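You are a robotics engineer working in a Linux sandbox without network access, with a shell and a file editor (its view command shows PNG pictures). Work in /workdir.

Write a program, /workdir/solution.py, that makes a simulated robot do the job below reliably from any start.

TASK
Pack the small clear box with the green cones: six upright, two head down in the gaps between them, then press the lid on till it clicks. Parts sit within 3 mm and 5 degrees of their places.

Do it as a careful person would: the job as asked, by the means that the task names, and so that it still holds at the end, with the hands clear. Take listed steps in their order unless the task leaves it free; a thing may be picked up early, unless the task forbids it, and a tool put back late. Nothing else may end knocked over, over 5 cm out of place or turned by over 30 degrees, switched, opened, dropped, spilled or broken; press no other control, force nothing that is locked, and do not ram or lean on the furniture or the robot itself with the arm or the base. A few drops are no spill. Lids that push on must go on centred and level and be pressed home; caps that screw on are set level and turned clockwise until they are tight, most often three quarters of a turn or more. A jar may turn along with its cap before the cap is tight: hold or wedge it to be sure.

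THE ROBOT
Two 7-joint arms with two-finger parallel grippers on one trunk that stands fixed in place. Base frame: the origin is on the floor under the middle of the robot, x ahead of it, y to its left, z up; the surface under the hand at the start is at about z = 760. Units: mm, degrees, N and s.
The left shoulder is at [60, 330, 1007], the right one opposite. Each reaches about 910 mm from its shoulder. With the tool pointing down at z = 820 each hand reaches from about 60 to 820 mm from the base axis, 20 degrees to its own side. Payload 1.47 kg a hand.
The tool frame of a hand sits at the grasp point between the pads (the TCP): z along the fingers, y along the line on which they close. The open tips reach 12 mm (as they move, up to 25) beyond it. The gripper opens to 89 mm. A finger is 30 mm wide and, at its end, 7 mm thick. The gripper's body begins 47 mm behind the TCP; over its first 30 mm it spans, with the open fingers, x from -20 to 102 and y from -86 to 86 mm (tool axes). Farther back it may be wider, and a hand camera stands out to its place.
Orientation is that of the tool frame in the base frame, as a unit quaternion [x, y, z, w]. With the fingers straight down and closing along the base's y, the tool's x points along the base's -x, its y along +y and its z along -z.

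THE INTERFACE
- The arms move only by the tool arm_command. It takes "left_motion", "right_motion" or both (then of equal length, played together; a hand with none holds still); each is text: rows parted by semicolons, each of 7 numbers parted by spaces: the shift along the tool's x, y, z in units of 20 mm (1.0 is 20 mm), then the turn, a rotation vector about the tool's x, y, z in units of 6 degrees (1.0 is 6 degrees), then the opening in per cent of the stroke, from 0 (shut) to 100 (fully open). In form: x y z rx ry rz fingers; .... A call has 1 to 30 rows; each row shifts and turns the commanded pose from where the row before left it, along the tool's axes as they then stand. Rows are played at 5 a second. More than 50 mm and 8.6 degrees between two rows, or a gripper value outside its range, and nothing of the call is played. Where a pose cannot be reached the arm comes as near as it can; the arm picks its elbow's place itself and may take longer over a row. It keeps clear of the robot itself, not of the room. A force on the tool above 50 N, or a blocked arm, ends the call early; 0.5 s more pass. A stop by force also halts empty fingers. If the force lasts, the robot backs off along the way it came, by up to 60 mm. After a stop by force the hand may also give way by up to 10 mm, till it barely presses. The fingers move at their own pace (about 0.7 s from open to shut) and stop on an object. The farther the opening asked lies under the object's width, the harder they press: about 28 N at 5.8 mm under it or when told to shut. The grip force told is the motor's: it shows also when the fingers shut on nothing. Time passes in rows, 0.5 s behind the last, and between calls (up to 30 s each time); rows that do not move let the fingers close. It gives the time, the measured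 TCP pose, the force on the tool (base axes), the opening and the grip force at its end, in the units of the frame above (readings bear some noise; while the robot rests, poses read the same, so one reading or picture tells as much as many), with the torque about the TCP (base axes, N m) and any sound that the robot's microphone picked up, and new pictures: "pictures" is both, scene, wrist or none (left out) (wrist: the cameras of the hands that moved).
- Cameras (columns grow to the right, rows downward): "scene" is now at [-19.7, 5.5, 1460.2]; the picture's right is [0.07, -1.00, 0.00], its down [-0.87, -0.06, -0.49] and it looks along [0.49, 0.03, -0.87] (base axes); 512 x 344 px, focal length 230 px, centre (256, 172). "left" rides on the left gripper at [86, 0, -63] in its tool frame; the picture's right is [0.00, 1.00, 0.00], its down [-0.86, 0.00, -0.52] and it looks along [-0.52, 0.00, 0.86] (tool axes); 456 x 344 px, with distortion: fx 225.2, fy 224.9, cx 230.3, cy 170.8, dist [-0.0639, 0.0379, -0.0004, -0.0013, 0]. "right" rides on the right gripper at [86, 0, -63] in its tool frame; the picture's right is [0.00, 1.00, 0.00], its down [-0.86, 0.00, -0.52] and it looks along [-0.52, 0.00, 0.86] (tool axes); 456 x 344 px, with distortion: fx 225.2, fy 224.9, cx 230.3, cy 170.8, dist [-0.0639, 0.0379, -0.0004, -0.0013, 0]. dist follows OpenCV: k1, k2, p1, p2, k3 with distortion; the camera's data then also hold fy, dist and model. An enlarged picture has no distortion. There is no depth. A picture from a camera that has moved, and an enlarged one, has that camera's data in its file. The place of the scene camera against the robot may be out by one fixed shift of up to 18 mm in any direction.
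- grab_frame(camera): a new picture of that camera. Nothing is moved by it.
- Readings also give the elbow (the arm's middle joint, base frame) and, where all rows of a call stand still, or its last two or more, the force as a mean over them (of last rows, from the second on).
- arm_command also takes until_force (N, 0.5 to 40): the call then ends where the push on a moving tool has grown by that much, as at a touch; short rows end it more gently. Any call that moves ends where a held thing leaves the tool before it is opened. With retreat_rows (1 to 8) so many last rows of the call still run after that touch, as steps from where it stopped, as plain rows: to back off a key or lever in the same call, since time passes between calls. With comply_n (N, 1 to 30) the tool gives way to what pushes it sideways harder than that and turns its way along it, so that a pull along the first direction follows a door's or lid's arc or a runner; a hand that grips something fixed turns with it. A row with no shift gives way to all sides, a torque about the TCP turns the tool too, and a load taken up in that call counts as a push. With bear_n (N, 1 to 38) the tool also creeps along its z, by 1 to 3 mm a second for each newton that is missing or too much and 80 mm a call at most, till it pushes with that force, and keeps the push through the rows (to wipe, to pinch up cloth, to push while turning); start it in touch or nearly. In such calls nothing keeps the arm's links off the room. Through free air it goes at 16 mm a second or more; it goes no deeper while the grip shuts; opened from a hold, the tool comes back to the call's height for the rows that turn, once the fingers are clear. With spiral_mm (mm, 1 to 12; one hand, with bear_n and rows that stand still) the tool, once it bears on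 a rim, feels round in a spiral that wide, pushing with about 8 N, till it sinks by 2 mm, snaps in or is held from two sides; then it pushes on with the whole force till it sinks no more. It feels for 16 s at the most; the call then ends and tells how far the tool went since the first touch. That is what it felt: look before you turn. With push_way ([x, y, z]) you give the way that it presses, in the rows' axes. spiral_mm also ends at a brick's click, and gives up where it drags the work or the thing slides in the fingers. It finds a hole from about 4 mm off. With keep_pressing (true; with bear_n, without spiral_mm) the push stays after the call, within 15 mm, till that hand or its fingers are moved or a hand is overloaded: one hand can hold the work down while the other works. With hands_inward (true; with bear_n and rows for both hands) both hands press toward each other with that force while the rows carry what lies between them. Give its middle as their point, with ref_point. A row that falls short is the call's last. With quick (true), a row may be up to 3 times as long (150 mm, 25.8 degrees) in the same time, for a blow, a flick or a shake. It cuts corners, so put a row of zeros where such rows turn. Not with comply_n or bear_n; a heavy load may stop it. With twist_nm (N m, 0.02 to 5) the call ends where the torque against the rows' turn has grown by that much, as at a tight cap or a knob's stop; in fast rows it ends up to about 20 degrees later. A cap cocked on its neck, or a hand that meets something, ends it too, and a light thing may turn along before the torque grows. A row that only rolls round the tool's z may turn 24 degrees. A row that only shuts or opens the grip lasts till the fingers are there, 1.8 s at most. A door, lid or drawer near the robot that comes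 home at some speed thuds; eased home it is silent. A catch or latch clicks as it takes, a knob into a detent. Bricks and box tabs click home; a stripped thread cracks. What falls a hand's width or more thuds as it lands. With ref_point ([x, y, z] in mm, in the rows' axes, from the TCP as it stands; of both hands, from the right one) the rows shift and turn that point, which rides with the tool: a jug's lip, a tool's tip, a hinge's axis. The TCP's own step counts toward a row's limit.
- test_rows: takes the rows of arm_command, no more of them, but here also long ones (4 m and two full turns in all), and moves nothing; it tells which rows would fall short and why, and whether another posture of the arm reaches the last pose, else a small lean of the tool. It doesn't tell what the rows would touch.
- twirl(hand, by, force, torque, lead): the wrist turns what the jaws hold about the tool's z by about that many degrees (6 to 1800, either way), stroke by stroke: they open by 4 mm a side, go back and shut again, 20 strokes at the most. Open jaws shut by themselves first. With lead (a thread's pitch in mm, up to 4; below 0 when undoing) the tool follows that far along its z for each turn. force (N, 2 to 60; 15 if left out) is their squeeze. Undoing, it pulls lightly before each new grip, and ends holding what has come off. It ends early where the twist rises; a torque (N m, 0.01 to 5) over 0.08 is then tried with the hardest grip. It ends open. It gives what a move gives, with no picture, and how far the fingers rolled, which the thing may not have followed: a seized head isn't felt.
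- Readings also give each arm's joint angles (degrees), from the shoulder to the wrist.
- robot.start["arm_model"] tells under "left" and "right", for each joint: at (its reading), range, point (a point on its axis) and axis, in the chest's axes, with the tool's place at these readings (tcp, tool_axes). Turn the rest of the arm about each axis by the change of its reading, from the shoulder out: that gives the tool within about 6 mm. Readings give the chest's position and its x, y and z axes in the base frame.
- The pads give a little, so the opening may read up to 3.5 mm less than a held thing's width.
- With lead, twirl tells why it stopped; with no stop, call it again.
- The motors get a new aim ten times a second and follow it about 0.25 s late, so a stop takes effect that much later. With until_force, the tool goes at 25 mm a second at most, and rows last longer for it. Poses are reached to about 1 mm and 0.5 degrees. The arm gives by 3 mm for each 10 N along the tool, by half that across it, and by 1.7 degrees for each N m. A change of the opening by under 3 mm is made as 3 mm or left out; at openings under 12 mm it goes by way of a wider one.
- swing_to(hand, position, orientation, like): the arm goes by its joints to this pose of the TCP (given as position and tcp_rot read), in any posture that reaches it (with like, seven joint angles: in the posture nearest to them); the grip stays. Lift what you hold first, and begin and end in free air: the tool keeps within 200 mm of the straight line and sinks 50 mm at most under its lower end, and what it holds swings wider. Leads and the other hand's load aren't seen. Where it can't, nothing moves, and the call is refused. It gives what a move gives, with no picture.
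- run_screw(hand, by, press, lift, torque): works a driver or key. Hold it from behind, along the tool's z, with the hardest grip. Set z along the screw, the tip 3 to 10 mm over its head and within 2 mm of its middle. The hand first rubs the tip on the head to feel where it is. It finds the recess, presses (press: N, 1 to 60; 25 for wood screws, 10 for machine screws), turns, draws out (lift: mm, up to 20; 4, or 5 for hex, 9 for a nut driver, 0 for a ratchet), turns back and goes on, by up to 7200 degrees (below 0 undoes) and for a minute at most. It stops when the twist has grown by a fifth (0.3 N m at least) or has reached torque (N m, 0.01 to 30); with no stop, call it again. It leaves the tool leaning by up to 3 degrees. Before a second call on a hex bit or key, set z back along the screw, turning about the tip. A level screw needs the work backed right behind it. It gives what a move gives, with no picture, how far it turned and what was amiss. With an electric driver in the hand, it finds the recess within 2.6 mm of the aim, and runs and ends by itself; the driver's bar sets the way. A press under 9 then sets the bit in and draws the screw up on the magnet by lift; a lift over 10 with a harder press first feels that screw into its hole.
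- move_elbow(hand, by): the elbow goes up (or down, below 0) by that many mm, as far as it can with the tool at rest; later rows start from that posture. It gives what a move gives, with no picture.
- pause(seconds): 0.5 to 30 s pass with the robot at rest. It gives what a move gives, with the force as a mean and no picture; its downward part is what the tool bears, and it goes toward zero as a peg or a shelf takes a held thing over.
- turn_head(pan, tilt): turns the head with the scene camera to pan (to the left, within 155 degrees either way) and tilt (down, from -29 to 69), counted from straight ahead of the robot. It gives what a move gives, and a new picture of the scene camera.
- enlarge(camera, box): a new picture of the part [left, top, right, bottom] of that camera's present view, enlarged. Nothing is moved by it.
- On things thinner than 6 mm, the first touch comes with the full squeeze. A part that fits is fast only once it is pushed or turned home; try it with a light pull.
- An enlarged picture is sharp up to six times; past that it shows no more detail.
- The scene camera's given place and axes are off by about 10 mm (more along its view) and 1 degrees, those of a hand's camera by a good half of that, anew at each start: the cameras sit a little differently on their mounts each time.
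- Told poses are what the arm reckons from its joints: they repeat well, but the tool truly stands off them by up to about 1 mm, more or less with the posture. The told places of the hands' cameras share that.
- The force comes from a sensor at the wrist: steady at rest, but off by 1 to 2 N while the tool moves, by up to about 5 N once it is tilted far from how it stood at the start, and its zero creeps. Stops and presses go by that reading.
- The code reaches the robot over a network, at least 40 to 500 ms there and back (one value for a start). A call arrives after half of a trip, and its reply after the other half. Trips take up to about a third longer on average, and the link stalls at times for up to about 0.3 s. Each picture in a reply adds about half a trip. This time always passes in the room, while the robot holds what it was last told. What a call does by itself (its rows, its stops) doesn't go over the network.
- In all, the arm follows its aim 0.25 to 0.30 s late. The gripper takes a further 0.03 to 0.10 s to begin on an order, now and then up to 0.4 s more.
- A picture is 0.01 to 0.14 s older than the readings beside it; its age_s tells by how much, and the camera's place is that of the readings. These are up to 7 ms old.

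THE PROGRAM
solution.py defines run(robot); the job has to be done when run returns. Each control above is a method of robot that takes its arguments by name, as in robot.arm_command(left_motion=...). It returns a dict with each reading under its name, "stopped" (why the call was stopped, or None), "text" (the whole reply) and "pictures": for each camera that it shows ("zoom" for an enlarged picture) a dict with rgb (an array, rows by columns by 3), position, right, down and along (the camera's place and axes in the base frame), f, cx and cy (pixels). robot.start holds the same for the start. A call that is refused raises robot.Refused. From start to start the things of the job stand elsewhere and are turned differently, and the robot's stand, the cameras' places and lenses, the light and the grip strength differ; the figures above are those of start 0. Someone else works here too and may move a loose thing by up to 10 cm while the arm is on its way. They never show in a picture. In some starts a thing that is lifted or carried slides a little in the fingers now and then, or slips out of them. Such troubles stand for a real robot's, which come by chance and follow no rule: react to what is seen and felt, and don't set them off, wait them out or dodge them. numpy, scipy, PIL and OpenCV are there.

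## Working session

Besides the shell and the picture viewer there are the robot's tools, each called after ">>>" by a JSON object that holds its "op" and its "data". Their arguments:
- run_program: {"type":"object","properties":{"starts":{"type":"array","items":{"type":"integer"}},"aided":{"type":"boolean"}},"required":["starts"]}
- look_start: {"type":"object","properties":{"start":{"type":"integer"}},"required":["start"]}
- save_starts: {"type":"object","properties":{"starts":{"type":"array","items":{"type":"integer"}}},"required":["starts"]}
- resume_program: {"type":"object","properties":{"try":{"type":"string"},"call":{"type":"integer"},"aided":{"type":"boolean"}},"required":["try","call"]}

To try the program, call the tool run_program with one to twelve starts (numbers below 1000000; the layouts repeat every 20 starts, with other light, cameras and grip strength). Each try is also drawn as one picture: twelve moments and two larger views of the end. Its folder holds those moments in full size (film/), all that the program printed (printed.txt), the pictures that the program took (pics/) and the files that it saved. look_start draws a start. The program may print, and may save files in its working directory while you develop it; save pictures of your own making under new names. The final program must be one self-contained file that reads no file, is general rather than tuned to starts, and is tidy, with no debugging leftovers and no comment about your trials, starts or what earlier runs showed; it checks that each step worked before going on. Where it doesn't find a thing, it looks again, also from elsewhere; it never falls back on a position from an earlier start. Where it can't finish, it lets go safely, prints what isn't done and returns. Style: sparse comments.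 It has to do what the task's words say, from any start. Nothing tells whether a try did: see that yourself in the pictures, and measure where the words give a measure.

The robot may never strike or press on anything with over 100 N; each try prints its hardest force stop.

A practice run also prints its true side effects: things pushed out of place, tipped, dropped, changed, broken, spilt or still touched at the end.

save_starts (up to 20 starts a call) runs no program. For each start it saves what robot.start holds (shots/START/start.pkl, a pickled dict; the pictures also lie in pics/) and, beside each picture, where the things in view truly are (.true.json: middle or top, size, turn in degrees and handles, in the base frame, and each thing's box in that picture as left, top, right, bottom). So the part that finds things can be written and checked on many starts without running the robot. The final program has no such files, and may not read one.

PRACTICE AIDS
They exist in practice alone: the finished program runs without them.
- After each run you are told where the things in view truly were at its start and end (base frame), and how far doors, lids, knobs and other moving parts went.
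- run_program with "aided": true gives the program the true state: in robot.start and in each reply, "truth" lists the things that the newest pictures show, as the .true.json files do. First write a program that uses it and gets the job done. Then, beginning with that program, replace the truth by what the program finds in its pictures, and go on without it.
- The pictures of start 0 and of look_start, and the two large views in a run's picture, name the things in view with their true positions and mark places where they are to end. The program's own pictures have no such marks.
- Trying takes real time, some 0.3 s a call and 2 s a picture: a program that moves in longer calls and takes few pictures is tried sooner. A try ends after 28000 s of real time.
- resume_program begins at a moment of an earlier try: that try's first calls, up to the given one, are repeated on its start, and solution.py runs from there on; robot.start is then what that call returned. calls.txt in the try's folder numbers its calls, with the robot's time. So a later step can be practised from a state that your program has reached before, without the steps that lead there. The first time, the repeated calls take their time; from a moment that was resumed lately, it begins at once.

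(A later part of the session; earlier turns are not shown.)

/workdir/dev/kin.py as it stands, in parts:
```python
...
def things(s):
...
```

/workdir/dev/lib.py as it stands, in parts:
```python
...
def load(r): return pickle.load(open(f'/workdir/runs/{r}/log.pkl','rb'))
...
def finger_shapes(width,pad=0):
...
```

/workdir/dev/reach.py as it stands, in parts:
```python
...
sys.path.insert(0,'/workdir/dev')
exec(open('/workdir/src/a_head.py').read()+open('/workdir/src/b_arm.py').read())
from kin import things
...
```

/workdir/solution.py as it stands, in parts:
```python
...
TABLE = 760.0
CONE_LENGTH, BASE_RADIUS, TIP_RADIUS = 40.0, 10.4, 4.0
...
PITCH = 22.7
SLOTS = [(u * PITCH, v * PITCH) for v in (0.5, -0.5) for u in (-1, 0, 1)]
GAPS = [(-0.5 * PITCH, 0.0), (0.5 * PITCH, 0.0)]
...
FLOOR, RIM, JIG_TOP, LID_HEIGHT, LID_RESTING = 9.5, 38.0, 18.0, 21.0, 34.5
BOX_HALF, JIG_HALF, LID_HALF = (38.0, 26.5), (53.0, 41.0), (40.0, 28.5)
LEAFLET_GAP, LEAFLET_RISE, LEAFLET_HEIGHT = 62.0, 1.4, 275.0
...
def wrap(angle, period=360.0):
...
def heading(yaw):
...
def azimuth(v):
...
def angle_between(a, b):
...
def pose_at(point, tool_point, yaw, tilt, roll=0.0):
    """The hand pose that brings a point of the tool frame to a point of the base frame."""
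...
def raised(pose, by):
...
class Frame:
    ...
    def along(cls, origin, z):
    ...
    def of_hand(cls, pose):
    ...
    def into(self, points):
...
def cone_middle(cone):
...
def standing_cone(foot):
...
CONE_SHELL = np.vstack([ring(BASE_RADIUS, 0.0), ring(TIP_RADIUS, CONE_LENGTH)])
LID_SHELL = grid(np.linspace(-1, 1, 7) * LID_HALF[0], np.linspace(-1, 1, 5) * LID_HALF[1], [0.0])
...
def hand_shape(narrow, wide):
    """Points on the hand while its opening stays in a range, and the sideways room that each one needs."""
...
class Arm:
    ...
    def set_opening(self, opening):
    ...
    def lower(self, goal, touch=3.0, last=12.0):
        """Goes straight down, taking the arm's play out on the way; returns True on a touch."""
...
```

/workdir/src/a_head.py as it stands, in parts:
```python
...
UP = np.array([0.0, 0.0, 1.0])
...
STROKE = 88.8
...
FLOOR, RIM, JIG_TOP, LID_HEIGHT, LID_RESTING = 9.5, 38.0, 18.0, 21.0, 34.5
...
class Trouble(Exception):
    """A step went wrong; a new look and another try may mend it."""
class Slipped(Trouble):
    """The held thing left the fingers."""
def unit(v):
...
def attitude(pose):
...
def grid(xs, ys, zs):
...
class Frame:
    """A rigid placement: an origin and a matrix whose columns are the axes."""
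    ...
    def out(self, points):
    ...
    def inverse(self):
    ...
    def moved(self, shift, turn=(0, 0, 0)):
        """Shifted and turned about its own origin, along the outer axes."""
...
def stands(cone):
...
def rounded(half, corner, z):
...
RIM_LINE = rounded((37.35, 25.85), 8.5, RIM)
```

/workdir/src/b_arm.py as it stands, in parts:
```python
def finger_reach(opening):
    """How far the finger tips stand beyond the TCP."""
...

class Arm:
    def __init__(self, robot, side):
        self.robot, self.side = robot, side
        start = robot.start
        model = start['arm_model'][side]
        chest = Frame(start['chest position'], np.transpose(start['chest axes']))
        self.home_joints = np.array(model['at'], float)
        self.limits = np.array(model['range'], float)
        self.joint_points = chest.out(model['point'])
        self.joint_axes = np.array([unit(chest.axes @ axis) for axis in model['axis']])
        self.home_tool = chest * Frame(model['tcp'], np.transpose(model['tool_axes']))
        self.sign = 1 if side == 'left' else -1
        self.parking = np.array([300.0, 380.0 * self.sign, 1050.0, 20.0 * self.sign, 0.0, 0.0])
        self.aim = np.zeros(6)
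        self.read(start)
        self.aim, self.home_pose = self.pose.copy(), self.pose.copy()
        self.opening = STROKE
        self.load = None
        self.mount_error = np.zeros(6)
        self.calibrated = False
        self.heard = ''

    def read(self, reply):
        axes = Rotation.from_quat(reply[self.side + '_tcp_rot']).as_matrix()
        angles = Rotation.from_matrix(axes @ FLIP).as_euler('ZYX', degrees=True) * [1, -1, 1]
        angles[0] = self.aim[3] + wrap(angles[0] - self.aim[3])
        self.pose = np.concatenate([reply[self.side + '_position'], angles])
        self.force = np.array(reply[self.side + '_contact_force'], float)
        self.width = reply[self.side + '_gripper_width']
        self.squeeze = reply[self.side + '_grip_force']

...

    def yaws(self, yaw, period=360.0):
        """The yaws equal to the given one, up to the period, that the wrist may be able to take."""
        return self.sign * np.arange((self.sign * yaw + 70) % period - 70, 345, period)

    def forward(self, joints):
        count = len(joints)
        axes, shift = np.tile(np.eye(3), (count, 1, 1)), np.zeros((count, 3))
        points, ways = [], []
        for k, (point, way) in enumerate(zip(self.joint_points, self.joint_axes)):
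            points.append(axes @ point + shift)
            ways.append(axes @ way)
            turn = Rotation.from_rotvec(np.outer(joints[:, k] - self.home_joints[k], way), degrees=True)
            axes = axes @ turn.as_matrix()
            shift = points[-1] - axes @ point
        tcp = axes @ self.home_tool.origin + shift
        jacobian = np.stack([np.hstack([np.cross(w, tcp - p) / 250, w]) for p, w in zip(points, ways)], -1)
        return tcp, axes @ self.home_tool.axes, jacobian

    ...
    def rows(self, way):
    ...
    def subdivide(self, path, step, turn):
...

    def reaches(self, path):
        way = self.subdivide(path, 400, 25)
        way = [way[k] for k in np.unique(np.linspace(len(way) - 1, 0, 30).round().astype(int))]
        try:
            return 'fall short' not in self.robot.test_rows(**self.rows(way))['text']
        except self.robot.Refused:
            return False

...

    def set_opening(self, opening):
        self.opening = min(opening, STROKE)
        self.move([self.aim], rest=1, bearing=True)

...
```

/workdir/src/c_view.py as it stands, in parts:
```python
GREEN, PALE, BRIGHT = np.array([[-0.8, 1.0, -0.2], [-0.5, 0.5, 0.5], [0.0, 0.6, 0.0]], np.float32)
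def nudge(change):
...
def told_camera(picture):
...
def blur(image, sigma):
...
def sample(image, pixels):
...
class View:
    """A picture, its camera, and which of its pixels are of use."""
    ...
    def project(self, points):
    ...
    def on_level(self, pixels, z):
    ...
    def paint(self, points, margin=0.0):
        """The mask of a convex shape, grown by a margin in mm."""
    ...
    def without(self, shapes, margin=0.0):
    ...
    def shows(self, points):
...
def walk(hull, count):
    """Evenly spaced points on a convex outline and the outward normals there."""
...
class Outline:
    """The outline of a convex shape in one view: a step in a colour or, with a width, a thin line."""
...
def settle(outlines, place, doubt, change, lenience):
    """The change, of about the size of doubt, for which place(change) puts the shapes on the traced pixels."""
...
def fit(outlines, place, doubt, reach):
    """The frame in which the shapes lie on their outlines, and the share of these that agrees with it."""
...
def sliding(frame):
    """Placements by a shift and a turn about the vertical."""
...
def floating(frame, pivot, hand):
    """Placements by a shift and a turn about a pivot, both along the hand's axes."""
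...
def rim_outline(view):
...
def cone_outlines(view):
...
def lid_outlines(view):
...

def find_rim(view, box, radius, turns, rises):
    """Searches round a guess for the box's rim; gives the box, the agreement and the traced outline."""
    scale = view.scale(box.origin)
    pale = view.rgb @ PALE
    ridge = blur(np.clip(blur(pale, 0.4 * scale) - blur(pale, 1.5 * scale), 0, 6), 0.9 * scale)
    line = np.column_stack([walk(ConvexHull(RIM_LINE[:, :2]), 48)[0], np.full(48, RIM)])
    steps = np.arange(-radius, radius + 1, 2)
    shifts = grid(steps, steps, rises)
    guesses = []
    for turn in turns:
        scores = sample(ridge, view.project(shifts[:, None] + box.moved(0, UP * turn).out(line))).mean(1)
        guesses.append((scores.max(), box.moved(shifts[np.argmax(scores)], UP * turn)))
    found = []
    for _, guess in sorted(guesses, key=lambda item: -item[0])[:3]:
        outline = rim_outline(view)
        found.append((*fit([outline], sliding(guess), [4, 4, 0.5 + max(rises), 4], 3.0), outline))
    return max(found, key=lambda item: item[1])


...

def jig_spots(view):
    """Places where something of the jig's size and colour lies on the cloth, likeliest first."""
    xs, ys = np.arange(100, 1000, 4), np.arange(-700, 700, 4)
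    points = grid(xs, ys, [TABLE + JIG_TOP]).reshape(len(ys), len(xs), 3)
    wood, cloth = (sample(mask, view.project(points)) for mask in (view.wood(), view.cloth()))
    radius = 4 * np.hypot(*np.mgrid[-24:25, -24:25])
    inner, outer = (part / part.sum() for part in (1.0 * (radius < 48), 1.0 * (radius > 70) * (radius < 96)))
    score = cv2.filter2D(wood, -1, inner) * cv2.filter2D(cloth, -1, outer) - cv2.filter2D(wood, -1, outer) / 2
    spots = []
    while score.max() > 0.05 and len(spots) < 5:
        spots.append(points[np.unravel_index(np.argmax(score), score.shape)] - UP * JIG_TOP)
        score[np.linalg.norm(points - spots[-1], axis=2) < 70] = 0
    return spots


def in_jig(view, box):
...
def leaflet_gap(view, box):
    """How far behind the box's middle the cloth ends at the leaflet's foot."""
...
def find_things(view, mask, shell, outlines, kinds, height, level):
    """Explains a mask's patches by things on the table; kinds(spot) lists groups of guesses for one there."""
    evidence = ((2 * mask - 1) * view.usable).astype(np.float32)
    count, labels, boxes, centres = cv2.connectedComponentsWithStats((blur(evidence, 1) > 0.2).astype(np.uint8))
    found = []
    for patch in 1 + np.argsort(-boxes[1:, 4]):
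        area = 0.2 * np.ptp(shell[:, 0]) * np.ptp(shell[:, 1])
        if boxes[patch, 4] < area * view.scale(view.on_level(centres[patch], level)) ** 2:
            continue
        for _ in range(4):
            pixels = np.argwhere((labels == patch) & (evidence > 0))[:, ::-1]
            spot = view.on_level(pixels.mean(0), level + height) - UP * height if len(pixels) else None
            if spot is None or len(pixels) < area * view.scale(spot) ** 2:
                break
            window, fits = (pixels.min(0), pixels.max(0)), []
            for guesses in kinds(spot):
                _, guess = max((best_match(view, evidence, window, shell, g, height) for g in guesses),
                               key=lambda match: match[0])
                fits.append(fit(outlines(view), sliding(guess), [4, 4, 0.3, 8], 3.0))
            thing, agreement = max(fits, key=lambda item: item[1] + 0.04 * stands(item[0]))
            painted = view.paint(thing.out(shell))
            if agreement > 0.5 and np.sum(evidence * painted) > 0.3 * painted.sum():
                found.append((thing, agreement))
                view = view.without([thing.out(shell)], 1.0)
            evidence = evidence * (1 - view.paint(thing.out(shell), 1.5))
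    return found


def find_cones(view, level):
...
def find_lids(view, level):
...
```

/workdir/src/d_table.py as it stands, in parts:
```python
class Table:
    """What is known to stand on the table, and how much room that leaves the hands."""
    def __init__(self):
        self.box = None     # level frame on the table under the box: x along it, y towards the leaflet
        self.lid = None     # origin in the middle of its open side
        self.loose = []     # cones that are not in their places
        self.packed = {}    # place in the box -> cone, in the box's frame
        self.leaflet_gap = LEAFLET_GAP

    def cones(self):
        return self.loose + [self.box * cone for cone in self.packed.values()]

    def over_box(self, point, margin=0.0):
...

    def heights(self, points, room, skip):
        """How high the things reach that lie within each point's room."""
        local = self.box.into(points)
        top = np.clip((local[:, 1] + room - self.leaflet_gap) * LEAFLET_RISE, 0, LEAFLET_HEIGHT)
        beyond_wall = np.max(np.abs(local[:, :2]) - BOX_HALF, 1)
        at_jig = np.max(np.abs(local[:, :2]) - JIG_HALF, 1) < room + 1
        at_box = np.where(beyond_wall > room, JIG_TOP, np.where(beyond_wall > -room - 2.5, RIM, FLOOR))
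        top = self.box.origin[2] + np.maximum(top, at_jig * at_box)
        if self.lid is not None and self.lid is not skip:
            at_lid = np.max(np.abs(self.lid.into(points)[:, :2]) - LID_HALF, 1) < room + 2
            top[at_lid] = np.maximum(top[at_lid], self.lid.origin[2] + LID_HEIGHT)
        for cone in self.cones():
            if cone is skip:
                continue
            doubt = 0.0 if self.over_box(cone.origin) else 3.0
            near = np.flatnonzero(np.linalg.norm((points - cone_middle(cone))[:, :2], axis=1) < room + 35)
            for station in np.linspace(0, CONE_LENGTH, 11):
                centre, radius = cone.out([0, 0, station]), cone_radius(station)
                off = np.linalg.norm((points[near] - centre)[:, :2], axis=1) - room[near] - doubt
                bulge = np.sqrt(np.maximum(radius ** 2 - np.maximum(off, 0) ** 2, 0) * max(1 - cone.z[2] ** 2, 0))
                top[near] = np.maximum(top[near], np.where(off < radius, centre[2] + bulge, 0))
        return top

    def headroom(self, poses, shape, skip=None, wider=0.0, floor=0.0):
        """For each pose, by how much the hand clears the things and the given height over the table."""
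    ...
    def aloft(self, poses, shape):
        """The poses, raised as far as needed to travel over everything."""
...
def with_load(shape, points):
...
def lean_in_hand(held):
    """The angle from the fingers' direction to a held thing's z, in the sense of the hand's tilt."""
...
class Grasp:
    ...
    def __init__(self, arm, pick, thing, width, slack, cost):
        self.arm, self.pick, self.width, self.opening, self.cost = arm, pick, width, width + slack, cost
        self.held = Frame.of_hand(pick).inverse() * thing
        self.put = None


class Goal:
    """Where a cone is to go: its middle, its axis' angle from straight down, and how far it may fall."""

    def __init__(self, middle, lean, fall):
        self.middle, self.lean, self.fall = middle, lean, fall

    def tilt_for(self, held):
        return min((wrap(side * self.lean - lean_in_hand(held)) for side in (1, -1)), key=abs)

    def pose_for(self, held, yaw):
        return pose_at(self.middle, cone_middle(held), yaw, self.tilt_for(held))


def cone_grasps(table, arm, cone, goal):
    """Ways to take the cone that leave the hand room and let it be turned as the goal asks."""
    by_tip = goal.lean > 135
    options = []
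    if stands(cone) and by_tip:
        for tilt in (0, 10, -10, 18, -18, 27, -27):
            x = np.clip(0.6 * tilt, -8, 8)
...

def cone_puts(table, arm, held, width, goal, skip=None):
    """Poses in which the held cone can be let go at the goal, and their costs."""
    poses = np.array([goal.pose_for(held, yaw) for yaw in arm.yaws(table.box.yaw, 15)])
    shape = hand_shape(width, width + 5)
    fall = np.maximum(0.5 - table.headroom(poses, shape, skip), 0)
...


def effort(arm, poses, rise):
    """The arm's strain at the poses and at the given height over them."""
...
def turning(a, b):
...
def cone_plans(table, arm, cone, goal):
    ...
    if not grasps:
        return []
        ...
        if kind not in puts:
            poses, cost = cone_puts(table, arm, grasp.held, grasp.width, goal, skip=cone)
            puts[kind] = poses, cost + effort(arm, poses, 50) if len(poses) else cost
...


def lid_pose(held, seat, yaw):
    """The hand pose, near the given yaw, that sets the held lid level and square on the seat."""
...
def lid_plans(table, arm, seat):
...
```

```bash
cd /workdir && python - <<'E'
s=open('src/c_view.py').read()
i=s.index('def find_rim'); j=s.index('def jig_spots')
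s=s[:i]+'''def find_rim(view, box, radius, turns):
    """Searches round a guess for the box's rim; gives the box, the agreement and the traced outline."""
    scale, middle = view.scale(box.origin), box.out(UP * RIM)
    pale = view.rgb @ PALE
    ridge = blur(np.clip(blur(pale, 0.4 * scale) - blur(pale, 1.5 * scale), 0, 6), 0.9 * scale)
    line = np.column_stack([walk(ConvexHull(RIM_LINE[:, :2]), 48)[0], np.full(48, RIM)])
    steps = np.arange(-radius, radius + 1, 2)
    sight = middle - view.camera.origin
    shifts = np.vstack([grid(steps, steps, [0]) + share * sight for share in (-0.045, 0, 0.045)])
    guesses = []
    for turn in turns:
        scores = sample(ridge, view.project(shifts[:, None] + box.moved(0, UP * turn).out(line))).mean(1)
        guesses.append((scores.max(), box.moved(shifts[np.argmax(scores)], UP * turn)))
    found = []
    for _, guess in sorted(guesses, key=lambda item: -item[0])[:3]:
        outline = rim_outline(view)
        rim, agreement = fit([outline], sliding(guess), [0.04 * np.linalg.norm(sight)] * 3 + [4], 3.0)
        spot = view.on_level(view.project(rim.out(UP * RIM)), middle[2]) - UP * RIM
        found.append((Frame(spot, rim.axes), agreement, outline))
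    return max(found, key=lambda item: item[1])


def calibrate(outlines, box, box_doubt, mount_doubt):
    """From traced rims: the box, the error of the camera's mount, and the agreement in each view."""
    def place(change):
        for outline in outlines:
            outline.view.camera = outline.view.told * nudge(change[4:])
        return sliding(box)(change)

    change = np.zeros(10)
    for lenience in (100, 10, 2):
        change = settle(outlines, place, np.concatenate([box_doubt, np.repeat(mount_doubt, 3)]), change, lenience)
    frame = place(change)
    return frame, change[4:], [outline.agreement(frame) for outline in outlines]


'''+s[j:]
s=s.replace("item[1] + 0.04 * stands(item[0])","item[1] + 0.06 * stands(item[0])")
s=s.replace("np.sum(evidence * painted) > 0.3 * painted.sum():","np.sum(evidence * painted) > 0.05 * painted.sum():")
s+='''

class Eye:
    """A camera that gives enlarged pictures of chosen places."""

    def __init__(self, robot, name):
        self.robot, self.name = robot, name
        self.whole = View(robot.start['pictures'][name])
        self.error = np.zeros(6)

    def look(self, points, told):
        self.whole.camera = told * nudge(self.error)
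        pixels = np.clip(self.whole.project(points), 0, self.whole.size)
        middle, half = (pixels.min(0) + pixels.max(0)) / 2, np.maximum(np.ptp(pixels, axis=0) / 2 + 5, 25)
        box = np.clip([middle - half, middle + half], 0, self.whole.size).astype(int).ravel().tolist()
        return View(self.robot.enlarge(camera=self.name, box=box)['pictures']['zoom'], self.error)
'''
open('src/b_view.py','w').write(s)
import os; os.remove('src/c_view.py'); os.rename('src/b_arm.py','src/c_arm.py')

s=open('src/c_arm.py').read()
s=s.replace('''class Arm:''','''def finger_shapes(opening):
    tip, inner = finger_reach(opening), opening / 2
    blade = grid([-15, 14.5], [inner, inner + 7.5], [tip, tip - 60])
    knuckle = np.vstack([grid([-15, 15], [inner + 3, inner + 12], [tip - 15]),
                         grid([-19, 19], [inner + 3, inner + 22], [tip - 50])])
    return [shape * [1, side, 1] for shape in (blade, knuckle) for side in (1, -1)]


class Arm:''')
i=s.index("        self.home_joints = np.array(model['at']"); j=s.index("    def read(")
s=s[:i]+'''        self.model_joints = np.array(model['at'], float)
        self.model_tool = chest * Frame(model['tcp'], np.transpose(model['tool_axes']))
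        self.limits = np.array(model['range'], float)
        self.joint_points = chest.out(model['point'])
        self.joint_axes = np.array([unit(chest.axes @ axis) for axis in model['axis']])
        self.sign = 1 if side == 'left' else -1
        self.parking = np.array([300.0, 380.0 * self.sign, 1050.0, 20.0 * self.sign, 0.0, 0.0])
        self.aim = np.zeros(6)
        self.read(start)
        self.aim, self.parked_joints = self.pose.copy(), self.joints
        self.opening = STROKE
        self.load = None
        self.heard = ''
        self.eye = Eye(robot, side)
        self.mount = self.frame.inverse() * self.eye.whole.told
        self.viewpoints = None

'''+s[j:]
s=s.replace("        self.force = np","        self.joints = np.array(reply[self.side + '_joint angles'], float)\n        self.force = np")
s=s.replace("joints[:, k] - self.home_joints[k]","joints[:, k] - self.model_joints[k]").replace("self.home_tool","self.model_tool")
s=s.replace("self.home_joints","self.parked_joints").replace("self.home_pose","self.parking")
s=s.replace('''    def yaws(''','''    def look(self, points):
        """A picture of the points, with the fingers masked; its hand is the tool frame at that moment."""
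        view = self.eye.look(points, self.frame * self.mount)
        view.hand = view.told * self.mount.inverse()
        return view.without([view.hand.out(shape) for shape in finger_shapes(self.width)])

    def yaws(''')
i=s.index("    def reaches("); j=s.index("    def set_opening")
s=s[:i]+'''    def reaches(self, *paths):
        poses = [path[k] for path in paths for k in np.unique(np.linspace(0, len(path) - 1, 5).round().astype(int))]
        try:
            return 'fall short' not in self.robot.test_rows(**self.rows(self.subdivide(poses, 500, 100)))['text']
        except self.robot.Refused:
            return False

    def move(self, path, step=45.0, touch=None, rest=0, bearing=False):
        """Moves through the poses; returns True where it was ended by a touch of the given force."""
        way = self.subdivide(path, step, 8.0)
        way += [way[-1]] * rest
        options = {'until_force': touch} if touch else {}
        while way:
            part, way = way[:30], way[30:]
            reply = self.robot.arm_command(**self.rows(part), **options)
            first, self.aim = self.aim, part[-1].copy()
            self.read(reply)
            self.heard += ' ' + str(reply.get('heard') or '')
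            why = reply['stopped'] or ''
            if 'as much as was asked' in why:
                line = np.vstack([np.linspace(a, b, 40) for a, b in zip([first] + part, part)])
                self.aim = line[np.argmin(np.linalg.norm(line - self.pose, axis=1))]
                return True
            if why or 'out of reach' in reply['text']:
                self.aim = self.pose.copy()
                if 'left the tool' not in why:
                    raise Trouble(f'the {self.side} arm did not get through: {why or "out of reach"}')
                if self.load is not None:
                    raise Slipped('the held thing left the fingers')
                way = self.subdivide(part[np.argmin(np.linalg.norm(part - self.pose, axis=1)):], step, 8.0) + way
        if not bearing:
            far = np.linalg.norm(self.pose[:3] - self.aim[:3]) > 3
            self.aim += (self.pose - self.aim) * (1.0 if far else 0.2)
        return False

    def unwind(self):
        """Takes the parking pose with the elbow over the shoulder, from where the arm reaches best."""
        turn = Rotation.from_matrix(attitude(self.parking)).as_quat()
        self.aim = self.parking.copy()
        try:
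            self.read(self.robot.swing_to(hand=self.side, position=self.parking[:3].tolist(),
                                          orientation=turn.tolist(), like=UPRIGHT_POSTURE))
        except self.robot.Refused:
            pass
        self.aim, self.parked_joints = self.pose.copy(), self.joints

'''+s[j:]
s="UPRIGHT_POSTURE = [0.0, -30.0, 0.0, 145.0, 0.0, 65.0, -150.0]\n\n\n"+s
open('src/c_arm.py','w').write(s)
E
cat > dev/p1.py <<'E'
np.set_printoptions(precision=1,suppress=True,linewidth=200)
def run(robot):
    arms=[Arm(robot,'left'),Arm(robot,'right')]
    for a in arms:
        j0=a.joints; a.move([a.parking]); j1=a.joints
        try:
            r=robot.swing_to(hand=a.side,position=a.parking[:3].tolist(),orientation=Rotation.from_matrix(attitude(a.parking)).as_quat().tolist(),like=UPRIGHT_POSTURE)
            a.read(r); a.aim=a.pose.copy(); print(r['text'][:300].split('\n')[0],r['time_s'])
        except robot.Refused as e: print('refused',e)
        print(j0,j1,a.joints,a.pose)
        g=np.array([600,60*a.sign,900,20*a.sign,10,0.]); a.move([g]); print(a.joints); a.move([a.parking]); print(a.joints)
    robot.grab_frame(camera='scene')
E
cat src/a_head.py src/b_view.py src/c_arm.py dev/p1.py > solution.py
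```

```text
(no output)
```

>>> {"op": "run_program", "data": {"starts": [14], "aided": true}}

```text
start 14: the program ran to its end; ended at 25 s after 9 calls; force stops 0; side effects: none; picture: runs/012_start14/film.png
truly, at the start (base frame, mm): green incense cone middle [458.0, 47.0, 780.0], turned 142.0 degrees; green incense cone middle [533.0, -16.0, 780.0], turned 128.0 degrees; green incense cone middle [525.0, 75.0, 780.0], turned -174.0 degrees; green incense cone middle [515.0, 142.0, 780.0], turned -128.0 degrees; green incense cone middle [572.0, 89.0, 780.0], turned -106.0 degrees; green incense cone middle [553.0, 168.0, 780.0], turned -14.0 degrees; green incense cone middle [629.0, -131.0, 767.0], turned 133.0 degrees; green incense cone middle [678.0, -108.0, 767.0], turned 113.0 degrees; raised clear lid middle [746.0, -58.0, 770.0], turned -48.0 degrees; small clear box middle [663.0, 34.0, 783.0], turned -55.0 degrees; packing leaflet middle [796.0, 128.0, 893.0], turned -55.0 degrees
truly, at the end (base frame, mm): green incense cone middle [458.0, 47.0, 780.0], turned 142.0 degrees; green incense cone middle [533.0, -16.0, 780.0], turned 128.0 degrees; green incense cone middle [525.0, 75.0, 780.0], turned -174.0 degrees; green incense cone middle [515.0, 142.0, 780.0], turned -128.0 degrees; green incense cone middle [572.0, 89.0, 780.0], turned -106.0 degrees; green incense cone middle [553.0, 168.0, 780.0], turned -14.0 degrees; green incense cone middle [629.0, -131.0, 767.0], turned 133.0 degrees; green incense cone middle [678.0, -108.0, 767.0], turned 113.0 degrees; raised clear lid middle [746.0, -58.0, 770.0], turned -48.0 degrees
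time_s: 5.2 5.2
[  92.6  -38.3  -65.   119.8  -34.7   80.6 -140.3] [  55.9  -67.   -35.6  137.9  -33.1  102.4 -127.6] [  16.2  -50.3  -17.6  140.9  -13.6   88.  -154.8] [ 299.6  379.6 1049.9   19.9    0.1    0.1]
[  31.6   24.3   -3.5   97.9   -7.4   51.5 -127.3]
[  15.6  -50.1  -17.2  140.9  -13.3   87.8 -155.4]
time_s: 16.9 16.9
[  66.1  -20.   -37.6  122.6  -12.5   73.9 -146.3] [  40.4  -58.9  -30.4  139.5  -25.7   94.8 -138.9] [  16.2  -50.1  -17.7  140.8  -13.5   88.1 -155.2] [ 299.9 -379.7 1049.9  -19.8   -0.1   -0.1]
[  31.8   24.1   -3.7   98.    -7.8   51.3 -126.8]
[  15.7  -50.1  -17.5  140.8  -13.2   87.8 -155.3]
```

```bash
cd /workdir && sed -i 's/^UPRIGHT_POSTURE = .*/UPRIGHT_POSTURE = [0.0, -47.0, 0.0, 141.0, 0.0, 88.0, -165.0]/' src/c_arm.py && python - <<'E'
s=open('src/d_table.py').read()
s=s.replace('''        self.loose = []     # cones that are not in their places
        self.packed = {}    # place in the box -> cone, in the box's frame
''','''        self.loose = []     # cones that are not in their places
        self.packed = {}    # place in the box -> cone
''')
s=s.replace("return self.loose + [self.box * cone for cone in self.packed.values()]","return self.loose + list(self.packed.values())")
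s=s.replace('''    def heights(''','''    def move_box(self, box):
        self.packed = {place: box * (self.box.inverse() * cone) for place, cone in self.packed.items()}
        self.box = box

    def remove(self, cone):
        self.loose = [other for other in self.loose if other is not cone]
        self.packed = {place: other for place, other in self.packed.items() if other is not cone}

    def fixtures(self):
        """The shapes of the leaflet and of the jig with its box, which may hide or mimic loose things."""
        foot, top = self.leaflet_gap, self.leaflet_gap + LEAFLET_HEIGHT / LEAFLET_RISE
        leaflet = [np.vstack([grid([u, u + 110], [foot], [0]), grid([u, u + 110], [top], [LEAFLET_HEIGHT])])
                   for u in range(-220, 220, 110)]
        jig = np.vstack([rounded(JIG_HALF, 1, 0), rounded(JIG_HALF, 1, JIG_TOP), rounded(BOX_HALF, 5, 52)])
        return [self.box.out(shape) for shape in leaflet + [jig]]

    def in_range(self, point):
        u, v, _ = self.box.into(point)
        return abs(u) < 340 and -330 < v < self.leaflet_gap + (0 if abs(u) < 220 else 90)

    def heights(''')
i=s.index('class Goal:'); j=s.index('def cone_grasps')
s=s[:i]+'''class Goal:
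    """Where a cone is to go, in the box's frame, its axis' angle from straight down, and how far it may fall."""

    def __init__(self, table, spot, lean, fall):
        self.table, self.spot, self.lean, self.fall = table, np.array(spot, float), lean, fall
        self.station = CONE_LENGTH * (1 - round(lean / 90) / 2)

    def tilt_for(self, held):
        return min((wrap(side * self.lean - lean_in_hand(held)) for side in (1, -1)), key=abs)

    def pose_for(self, held, yaw):
        return pose_at(self.table.box.out(self.spot), held.out([0, 0, self.station]), yaw, self.tilt_for(held))


'''+s[j:]
s=s.replace('''def cone_puts(table, arm, held, width, goal, skip=None):
    """Poses in which the held cone can be let go at the goal, and their costs."""
    poses = np.array([goal.pose_for(held, yaw) for yaw in arm.yaws(table.box.yaw, 15)])
''','''def cone_puts(table, yaws, held, width, goal, skip=None):
    """Poses in which the held cone can be let go at the goal, and their costs."""
    poses = np.array([goal.pose_for(held, yaw) for yaw in yaws])
''')
s=s.replace("cone_puts(table, arm, grasp.held,","cone_puts(table, arm.yaws(table.box.yaw, 15), grasp.held,")
s=s.replace("        self.held = Frame.of_hand(pick).inverse() * thing\n        self.put = None\n","""        self.held = Frame.of_hand(pick).inverse() * thing
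        self.put = None

    def follow(self, thing, turn):
        \"\"\"Moves the pick along with a thing that was seen a little beside where it was thought to be.\"\"\"
        self.pick = pose_at(thing.origin, self.held.origin, self.pick[3] + turn, self.pick[4])
""")
s+='''

def viewpoints(table, arm):
    """Poses from which the hand camera sees the box, the angle of each view from the vertical, and the strain."""
    poses, slants = [], []
    for yaw in arm.yaws(table.box.yaw, 30):
        for tilt in (-35, -25, -15, -5, 5, 15, 30):
            for lean, distance in ((25, 140), (25, 200), (12, 165)):
                sight = np.array([-np.sin(np.radians(lean)), 0, np.cos(np.radians(lean))])
                poses.append(pose_at(table.box.out(UP * RIM), arm.mount.origin + distance * sight, yaw, tilt))
                slants.append(abs(lean + tilt))
    poses, slants = np.array(poses), np.array(slants)
    strain = arm.strain(poses)
    good = (table.headroom(poses, hand_shape(0, STROKE), wider=12.0, floor=58.0) > 5) & (strain < 4)
    return poses[good], slants[good], strain[good]
'''
open('src/d_table.py','w').write(s)
E
cat > src/e_job.py <<'E'
class Job:
    def __init__(self, robot):
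        self.robot = robot
        self.arms = [Arm(robot, 'left'), Arm(robot, 'right')]
        self.eye = Eye(robot, 'scene')
        self.head = self.eye.whole.told
        self.table = Table()
        self.active = None
        self.tried = []
        self.lid_on = self.lid_shut = False

    # Moving about

    def shape(self, arm):
        shape = hand_shape(min(arm.width, arm.opening), max(arm.width, arm.opening))
        return shape if arm.load is None else with_load(shape, arm.load.out(arm.load_shell))

    def route(self, arm, goal):
        return self.table.route(arm.aim, goal, self.shape(arm))

    def travel(self, arm, goal):
        arm.move(self.route(arm, goal), step=45 if arm.load is None else 30, rest=1)

    def park(self):
        if self.active is not None:
            self.travel(self.active, self.active.parking)
            self.active.unwind()
            self.active = None

    def use(self, arm):
        if arm is not self.active:
            self.park()
            self.active = arm
        if arm.viewpoints is None:
            self.calibrate(arm)

    def choose(self, plans_for, rise):
        """The easiest plan that an arm really can follow; the arm at work is preferred."""
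        arms = sorted(self.arms, key=lambda arm: (arm is not self.active, arm.viewpoints is None))
        plans = plans_for(arms[0])
        if min([self.price(plan) for plan in plans], default=np.inf) > 8:
            plans = plans + plans_for(arms[1])
        for arm, plan in [(plan.arm, plan) for plan in sorted(plans, key=self.price)[:25]]:
            self.use(arm)
            shape = hand_shape(plan.width, plan.opening)
            plan.hover, above = self.table.aloft([raised(plan.pick, rise), raised(plan.put, 50)], shape)
            there, across = self.table.route(arm.aim, plan.hover, shape), self.table.route(plan.hover, above, shape)
            if arm.reaches(there, [plan.pick], across, [plan.put]):
                return plan
        return None

    def price(self, plan):
        again = sum(side == plan.arm.side and np.linalg.norm(plan.pick - pick) < 30 for side, pick in self.tried)
        return plan.cost + turning(plan.pick, plan.arm.aim) + 4 * (plan.arm is not self.active) + 2 * again

    # Looking

    def turn_head(self, pan, tilt):
        self.head = told_camera(self.robot.turn_head(pan=pan, tilt=tilt)['pictures']['scene'])

    def find_box(self):
        for pan, tilt in ((None, None), (0, 55), (-25, 50), (25, 50), (0, 68), (0, 40)):
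            if pan is not None:
                self.turn_head(pan, tilt)
            whole = View(self.robot.grab_frame(camera='scene')['pictures']['scene'])
            for spot in jig_spots(whole):
                view = self.eye.look(spot + grid([-100, 100], [-100, 100], [0, RIM]), self.head)
                box, agreement, self.scene_rim = find_rim(view, Frame.level(spot, 0), 40, range(0, 180, 5))
                if agreement > 0.65 and in_jig(view, box):
                    self.table.box = Frame.level(box.origin, wrap(box.yaw + 80, 180) - 80)
                    self.measure_leaflet(30.0)
                    return
        raise Trouble('the box was not found')

    def measure_leaflet(self, margin):
        box = self.table.box
        view = self.eye.look(box.out(grid([-130, 130], [40, 180], [0])), self.head)
        self.table.leaflet_gap = leaflet_gap(view, box) - margin

    def calibrate(self, arm):
        """Finds how the hand camera sits on its mount, and where the box is, from several views of the rim."""
        table = self.table
        poses, slants, strain = viewpoints(table, arm)
        cost = strain + turning(poses, arm.aim) + 3.0 * (np.abs(arm.sign * poses[:, 3] - 90) > 125)
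        outlines, places = [], []
        for _ in range(14):
            if len(outlines) == 6 or not np.isfinite(cost).any():
                break
            apart = [np.linalg.norm((poses - place) / [60, 60, 40, 70, 25, 1], axis=1) for place in places]
            best = np.argmin(cost - (1.5 * np.min(apart, 0) if places else poses[:, 2] / 30 - slants / 20))
            cost[best] = np.inf
            pose = poses[best].copy()
            if not arm.reaches(self.route(arm, pose)):
                continue
            self.travel(arm, pose)
            radius = 16 if outlines else 44
            view = arm.look(table.box.out(grid([-40 - radius, 40 + radius], [-28 - radius, 28 + radius], [RIM])))
            _, agreement, outline = find_rim(view, table.box, radius, (-6, -3, 0, 3, 6))
            if agreement > 0.7:
                outlines.append(outline)
                places.append(pose)
                level = Frame.level([*table.box.origin[:2], TABLE], table.box.yaw)
                box, arm.eye.error, agreements = calibrate(outlines, level, [20, 20, 0.7, 5], [6, 0.6])
                poses[:, :3] += box.origin - table.box.origin
                table.move_box(box)
        if len(outlines) < 4 or np.median(agreements) < 0.5:
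            raise Trouble(f'the {arm.side} camera did not see the box well enough')
        arm.viewpoints = viewpoints(table, arm)

    def note(self, view):
        """Takes over the loose things that a view of the table shows, and forgets those missing from it."""
        table = self.table
        view = view.without(table.fixtures(), 2.0)
        level = table.box.origin[2]
        cones = [cone for cone, _ in find_cones(view, level) if table.in_range(cone_middle(cone))]
        table.loose = cones + [old for old in table.loose if view.shows(old.out(CONE_SHELL)).mean() < 0.9 and all(
            np.linalg.norm(cone_middle(old) - cone_middle(new)) > 14 for new in cones)]
        if not self.lid_on:
            lids = [(good, lid) for lid, good in find_lids(view, level) if table.in_range(lid.origin) and good > 0.6]
            if lids:
                table.lid = max(lids, key=lambda item: item[0])[1]
            elif table.lid is not None and view.shows(table.lid.out(LID_SHELL)).mean() > 0.9:
                table.lid = None

    def survey(self):
        """Looks over the table with the hands out of the way."""
        self.park()
        table = self.table
        table.loose = [cone for cone in table.loose if table.over_box(cone_middle(cone), 20)]
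        for us in ([-330, -60], [-135, 135], [60, 330]):
            for vs in ([-310, -80], [-150, 100]):
                self.note(self.eye.look(table.box.out(grid(us, vs, [0, CONE_LENGTH])), self.head))

    def locate_box(self, view):
        box, agreement = fit([rim_outline(view)], sliding(self.table.box), [2, 2, 0.5, 2], 3.5)
        if agreement > 0.55:
            self.table.move_box(box)
        return agreement > 0.55

    def look_into_box(self, arm):
        """A view of the box from as straight above as the arm manages with ease."""
        poses, slants, strain = arm.viewpoints
        cost = strain + 2 * turning(poses, arm.aim) + (slants / 12) ** 2 + (poses[:, 2] - TABLE) / 80
        for pose in poses[np.argsort(cost)[:12]]:
            if arm.reaches(self.route(arm, pose)):
                self.travel(arm, pose)
                return arm.look(self.table.box.out(grid([-56, 56], [-44, 44], [JIG_TOP, 56])))
        raise Trouble('no view into the box is in reach')

    def inspect(self, arm):
        """Measures where the packed cones stand, and gives up the places of those that are not there."""
        table = self.table
        view = self.look_into_box(arm)
        if not self.locate_box(view):
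            raise Trouble('the rim of the box was not seen')
        green = view.green()
        for place, cone in list(table.packed.items()):
            others = [other.out(CONE_SHELL) for other in table.packed.values() if other is not cone]
            if stands(cone):
                outlines = cone_outlines(view.without(others, 1.0))
            else:
                outlines = [Outline(view, BRIGHT, CONE_SHELL[CONE_SHELL[:, 2] < 2])]
            cone, agreement = fit(outlines, sliding(cone), [1, 1, 0.2, 1], 2.5)
            painted = view.paint(cone.out(CONE_SHELL))
            cover = np.sum(green * painted) / painted.sum()
            self.report('packed', place, table.box.into(cone_middle(cone)), agreement, cover)
            table.packed[place] = cone
        known = view.without([cone.out(CONE_SHELL) for cone in table.cones()], 2.0).usable
        stray = green * known * view.paint(table.fixtures()[-1])
        self.report('stray', stray.sum() / view.scale(table.box.origin) ** 2)

    def report(self, *args):
        pass

    def check_load(self, arm, view, outlines, pivot, doubt):
        """Measures how the held thing sits in the fingers; returns whether it was seen."""
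        expected = view.hand * arm.load
        seen, agreement = fit(outlines(view), floating(expected, pivot, view.hand), doubt, 3.0)
        self.report('load', view.hand.inverse() * seen, agreement)
        if agreement > 0.55:
            arm.load = view.hand.inverse() * seen
        return agreement > 0.55

    def check_cone(self, arm, view):
        return self.check_load(arm, view, cone_outlines, UP * CONE_LENGTH / 2, [0.8, 0.4, 0.5, 1.0, 1.5, 1.0])

    def check_lid(self, arm, view):
        return self.check_load(arm, view, lid_outlines, UP * 10, [1.5, 0.6, 1.0, 1.0, 2.0, 1.5])

    def look_at_load(self, arm, *more):
        points = (arm.frame * arm.load).out(arm.load_shell)
        return arm.look(np.vstack([points + shift for shift in grid([-7, 7], [-7, 7], [-7, 7])] + list(more)))

    # Handling

    def grip(self, grasp, thing, shell, opening):
        arm = grasp.arm
        self.tried.append((arm.side, grasp.pick))
        if arm.lower(grasp.pick):
            if arm.pose[2] > grasp.pick[2] + 2.5:
                raise Trouble('the fingers met something on their way down')
            arm.move([raised(arm.aim, 1.2)])
        arm.set_opening(opening)
        arm.load, arm.load_shell = arm.frame.inverse() * thing, shell

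    def let_go(self, arm, opening):
        thing, arm.load = arm.frame * arm.load, None
        arm.set_opening(opening)
        arm.move([raised(arm.aim, 45)], step=12)
        return thing

    def take_cone(self, cone, goal):
        """Lifts the cone; gives None where it cannot be reached or a close look has changed the plan."""
        table = self.table
        grasp = self.choose(lambda arm: cone_plans(table, arm, cone, goal), 30)
        if grasp is None:
            raise Trouble('no way to take a cone')
        arm, arm.opening = grasp.arm, grasp.opening
        self.travel(arm, grasp.hover)
        if not table.over_box(cone_middle(cone), 20):
            self.note(arm.look(cone_middle(cone) + grid([-55, 55], [-55, 55], [-20, 20])))
            near = [other for other in table.loose if np.linalg.norm(cone_middle(other) - cone_middle(cone)) < 30]
            if not near:
                raise Trouble('a cone is no longer where it was')
            seen = min(near, key=lambda other: np.linalg.norm(cone_middle(other) - cone_middle(cone)))
            if seen is cone:
                self.tried.append((arm.side, grasp.pick))
                raise Trouble('a cone could not be seen from close by')
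            if angle_between(seen.z, cone.z) > 8 or np.linalg.norm(seen.origin - cone.origin) > 8:
                return None
            grasp.follow(seen, 0 if stands(seen) else wrap(azimuth(seen.z) - azimuth(cone.z)))
            cone = seen
            if table.headroom(grasp.pick, hand_shape(grasp.width, grasp.opening), skip=cone)[0] < 0.5:
                self.tried.append((arm.side, grasp.pick))
                return None
            arm.move([raised(grasp.pick, arm.aim[2] - grasp.pick[2])])
        self.grip(grasp, cone, CONE_SHELL, 0.0)
        table.remove(cone)
        if abs(arm.width - grasp.width) > 3.5:
            arm.load = None
            raise Trouble('the fingers did not close on the cone')
        arm.load = arm.load.moved([0, -arm.load.out(UP * (30 if grasp.width < 16 else 0))[1], 0])
        arm.move([raised(arm.aim, grasp.hover[2] - arm.aim[2])], step=15, rest=1)
        self.check_cone(arm, self.look_at_load(arm))
        return grasp

    def put_pose(self, arm, goal, yaw):
        poses, _ = cone_puts(self.table, [yaw], arm.load, arm.width, goal)
        if not len(poses):
            poses, cost = cone_puts(self.table, arm.yaws(self.table.box.yaw, 15), arm.load, arm.width, goal)
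            cost = cost + effort(arm, poses, 50) + turning(poses, arm.aim) if len(poses) else cost
            if not np.isfinite(cost).any():
                raise Trouble('the hand has no room to set the cone down')
            poses = poses[[np.argmin(cost)]]
        return poses[0]

    def put_cone(self, arm, goal, yaw):
        table = self.table
        for _ in range(3):
            put = self.put_pose(arm, goal, yaw)
            self.travel(arm, table.aloft(put, self.shape(arm))[0])
            view = self.look_at_load(arm, table.box.out(RIM_LINE), table.box.out(RIM_LINE * 1.15))
            self.check_cone(arm, view)
            self.locate_box(view.without([(view.hand * arm.load).out(CONE_SHELL)]))
            put = self.put_pose(arm, goal, put[3])
            arm.move([raised(put, arm.aim[2] - put[2])], step=8)
            falls = put[2] > goal.pose_for(arm.load, put[3])[2] + 2
            touched = arm.lower(put if falls else raised(put, -1.2))
            self.report('put', touched, arm.pose - put, arm.frame * arm.load)
            if not touched or arm.pose[2] < put[2] + 2.5:
                return self.let_go(arm, arm.width + 5.5)
            arm.move([raised(arm.aim, 20)], step=10)
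        raise Trouble('the cone met something on its way down')

    def pack(self, place):
        table, upright = self.table, place in SLOTS
        goal = Goal(table, [*place, FLOOR], 180, 2.5) if upright else Goal(table, [*place, FLOOR], 0, 24)
        cones = [cone for cone in table.loose if stands(cone) == upright]
        if not cones:
            raise Trouble('no cone was found for the next place')
        grasp = self.take_cone(min(cones, key=lambda cone: np.linalg.norm(cone.origin - table.box.origin)), goal)
        if grasp is None:
            return
        self.put_cone(grasp.arm, goal, grasp.put[3])
        foot = table.box.out([*place, FLOOR])
        table.packed[place] = standing_cone(foot) if upright else Frame.along(foot + UP * CONE_LENGTH, -UP)
        self.inspect(grasp.arm)

    def seat(self):
        return self.table.box.moved(UP * LID_RESTING)

    def take_lid(self):
        table, lid = self.table, self.table.lid
        if lid is None:
            raise Trouble('the lid was not found')
        grasp = self.choose(lambda arm: lid_plans(table, arm, self.seat()), 45)
        if grasp is None:
            raise Trouble('no way to take the lid')
        arm, arm.opening = grasp.arm, grasp.opening
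        self.travel(arm, grasp.hover)
        self.note(arm.look(lid.origin + grid([-70, 70], [-70, 70], [0, LID_HEIGHT])))
        seen = table.lid
        if seen is None or seen is lid:
            self.tried.append((arm.side, grasp.pick))
            raise Trouble('the lid is no longer where it was')
        turn = wrap(seen.yaw - lid.yaw, 180)
        if abs(turn) > 8 or np.linalg.norm(seen.origin - lid.origin) > 8:
            return None
        grasp.follow(seen, turn)
        arm.move([raised(grasp.pick, arm.aim[2] - grasp.pick[2])])
        self.grip(grasp, seen, LID_SHELL, grasp.width - 7)
        table.lid = None
        arm.move([raised(arm.aim, 45)], step=15, rest=1)
        if not self.check_lid(arm, self.look_at_load(arm)):
            raise Trouble('the lid did not come along')
        return grasp

    def put_lid(self):
        table = self.table
        grasp = self.take_lid()
        if grasp is None:
            return
        arm = grasp.arm
        for _ in range(3):
            put = lid_pose(arm.load, self.seat(), grasp.put[3])
            aside = table.aloft(raised(put, 60) + [*heading(put[3]) * 40, 0, 0, 0], self.shape(arm))[0]
            if arm.reaches(self.route(arm, aside)):
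                self.travel(arm, aside)
                view = self.look_at_load(arm, table.box.out(RIM_LINE * 1.15))
                self.check_lid(arm, view)
                self.locate_box(view.without([(view.hand * arm.load).out(LID_SHELL)]))
                put = lid_pose(arm.load, self.seat(), put[3])
            self.travel(arm, table.aloft(put, self.shape(arm))[0])
            self.check_lid(arm, self.look_at_load(arm))
            put = lid_pose(arm.load, self.seat(), put[3])
            arm.move([raised(put, arm.aim[2] - put[2])], step=8)
            touched = arm.lower(raised(put, -2), last=9)
            self.report('lidput', touched, arm.pose - put, arm.frame * arm.load)
            if arm.pose[2] < put[2] + 2.5:
                self.let_go(arm, grasp.width + 12)
                table.lid, self.lid_on = self.seat(), True
                return
            arm.move([raised(arm.aim, 20)], step=10)
        raise Trouble('the lid would not go on')

    def measure_lid(self, arm):
        view = self.look_into_box(arm)
        place = floating(self.table.lid, UP * 10, self.table.box)
        lid, agreement = fit(lid_outlines(view), place, [2, 2, 2, 3, 3, 3], 3.0)
        self.report('lid', self.table.box.inverse() * lid, agreement)
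        return lid

    def press_lid(self):
        table, arm = self.table, self.active
        self.measure_lid(arm)
        top = self.seat().out(UP * LID_HEIGHT)
        poses = np.array([pose_at(top, [15 * np.sign(tilt), 0, finger_reach(0)], yaw, tilt)
                          for yaw in arm.yaws(table.box.yaw, 30) for tilt in (0, 12, -12, 20, -20, 30, -30)])
        poses = poses[table.headroom(poses, hand_shape(0, 0)) > -1]
        cost = effort(arm, poses, 20) + (poses[:, 4] / 8) ** 2 + turning(poses, arm.aim)
        press = next((pose for pose in poses[np.argsort(cost)[:20]]
                      if arm.reaches(self.route(arm, raised(pose, 20)), [raised(pose, -15)])), None)
        if press is None:
            raise Trouble('the lid cannot be reached for pressing')
        arm.opening, arm.heard = 0.0, ''
        self.travel(arm, raised(press, 20))
        touched = arm.lower(raised(press, -6), last=12)
        first, idle = arm.pose.copy(), arm.force[2] - 3
        for _ in range(14):
            arm.move([arm.aim + [*(0.6 * (first - arm.pose)[:2]), -2.5, 0, 0, 0]], rest=1, bearing=True)
            self.report('press', arm.pose - press, arm.force, arm.heard)
            if 'snap' in arm.heard or arm.force[2] - idle > 40:
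                break
        arm.move([raised(press, 30)], step=12)
        self.measure_lid(arm)
        if 'snap' not in arm.heard:
            raise Trouble('the lid did not click')
        self.lid_shut = True

    # The course of the job

    def prepare(self):
        for arm in self.arms:
            arm.move([arm.parking])
            arm.unwind()
        self.find_box()
        self.use(self.arms[0])
        _, self.eye.error, _ = calibrate([self.scene_rim], self.table.box, [0.3, 0.3, 0.3, 0.2], [15, 1])
        self.park()
        self.measure_leaflet(3.0)
        self.survey()

    def step(self):
        place = next((place for place in SLOTS + GAPS if place not in self.table.packed), None)
        if place is not None:
            self.pack(place)
        elif not self.lid_on:
            self.put_lid()
        else:
            self.press_lid()

    def recover(self):
        arm = self.active
        if arm is not None:
            arm.load = None
            arm.set_opening(arm.width + 6)
            arm.move([raised(arm.aim, 30)], step=15)
            if not self.lid_on:
                self.inspect(arm)
        self.survey()

    def run(self):
        self.prepare()
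        for _ in range(30):
            try:
                self.step()
            except Trouble as trouble:
                print('Trouble:', trouble)
                self.troubles = getattr(self, 'troubles', 0) + 1
                if self.troubles > 5:
                    break
                self.recover()
            if self.lid_shut:
                break
        self.park()


def run(robot):
    Job(robot).run()
E
cat > dev/spy.py <<'E'


import pickle as _pk, sys as _sys, time as _time
np.set_printoptions(precision=1,suppress=True,linewidth=220)
class _Spy:
    def __init__(s,robot): s._r=robot; s.start=robot.start; s.Refused=robot.Refused; s.log=[]; s.truth=robot.start.get('truth'); s.t=0; s.job=None; s.n=0
    def __getattr__(s,name):
        f=getattr(s._r,name)
        def g(**kw):
            s.n+=1; r=f(**kw); s.t=r.get('time_s',s.t)
            if r.get('stopped') and 'as much as' not in r['stopped']: print(f'   [{s.n} {s.t:.0f}s] STOP',r['stopped'][:90])
            if r.get('heard'): print(f'   [{s.n} {s.t:.0f}s] HEARD',r['heard'])
            for cam,p in (r.get('pictures') or {}).items():
                fr=_sys._getframe(1); names=[]
                while fr: names.append(fr.f_code.co_name); fr=fr.f_back
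                names=[n for n in names if n not in('look','look_at_load','look_into_box','g')]
                s.truth=r.get('truth'); j=s.job; a=j.active; T=j.table; fz=lambda f:None if f is None else (f.origin,f.axes)
                eye=j.eye if kw.get('camera','scene')=='scene' else a.eye
                s.log.append(dict(n=s.n,label=names[0],cam=kw.get('camera'),pic=p,truth=s.truth,err=eye.error.copy(),box=fz(T.box),lid=fz(T.lid),gap=T.leaflet_gap,
                    packed={k:fz(v) for k,v in T.packed.items()},loose=[fz(c) for c in T.loose],
                    pose=None if a is None else a.pose.copy(),width=None if a is None else a.width,mount=None if a is None else fz(a.mount),load=None if a is None else fz(a.load)))
            return r
        return g
def _report(j,kind,*a):
    s=j.robot; tr=s.truth or []; pre=f'[{s.n} {s.t:.0f}s] {kind}'; T=j.table; arm=j.active
    def near(p,name):
        c=[t for t in tr if name in t['name']]
        return min(c,key=lambda t:np.linalg.norm(t['centre']-p)) if c else None
    if kind=='load':
        cone=arm.load_shell is CONE_SHELL; m=[0,0,20 if cone else 10.5]; p=arm.frame.out(a[0].out(m)); t=near(p,'green' if cone else 'lid')
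        print(pre,'w%.1f'%arm.width,'moved',a[0].out(m)-arm.load.out(m),'lean %.1f'%wrap(lean_in_hand(a[0])-lean_in_hand(arm.load)),'ag %.2f'%a[1],'' if t is None else f"truth-est {arm.frame.axes.T@(t['centre']-p)} tilt {t['tilt']} est {angle_between(arm.frame.axes@a[0].z,UP):.0f}")
    elif kind=='packed':
        nom=np.array(a[0])*23/PITCH; last=list(T.packed)[-1]==a[0]
        if last or a[2]<.6 or a[3]<.8 or np.linalg.norm(a[1][:2]-nom)>2: print(pre,np.array(a[0]),'off nominal',a[1][:2]-nom,'ag %.2f cover %.2f'%a[2:4])
    elif kind=='stray':
        if a[0]>3: print(pre,'%.0f'%a[0])
    elif kind in('put','lidput'): print(pre,a[0],a[1],'pose',arm.side,arm.pose[3:5])
    elif kind=='lid': print(pre,a[0].origin,'tilt %.1f yaw %.1f ag %.2f'%(angle_between(a[0].z,UP),wrap(a[0].yaw,180),a[1]))
    elif kind=='press':
        if 'snap' in a[2] or a[1][2]>30: print(pre,a[0][:3],a[1])
    else: print(pre,*a)
Job.report=_report
def run(robot):
    spy=_Spy(robot); job=spy.job=Job(spy); t=_time.time()
    try: job.run()
    finally:
        print('errors',job.eye.error,[a.eye.error for a in job.arms],'gap',job.table.leaflet_gap,'real %.0fs'%(_time.time()-t)); _pk.dump(spy.log,open('log.pkl','wb'))
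E
cat > build.sh <<'E'
#!/bin/sh
cd /workdir; python - "$@" <<'P'
import glob,sys
parts=[open(f).read().strip('\n') for f in sorted(glob.glob('src/[a-z]_*.py'))]
text='\n\n\n'.join(parts)+'\n'
for extra in sys.argv[1:]: text+=open(extra).read()
open('solution.py','w').write(text); compile(text,'solution.py','exec'); print(text.count('\n'),'lines')
P
E
chmod +x build.sh; ./build.sh dev/spy.py
```

```text
1405 lines
```

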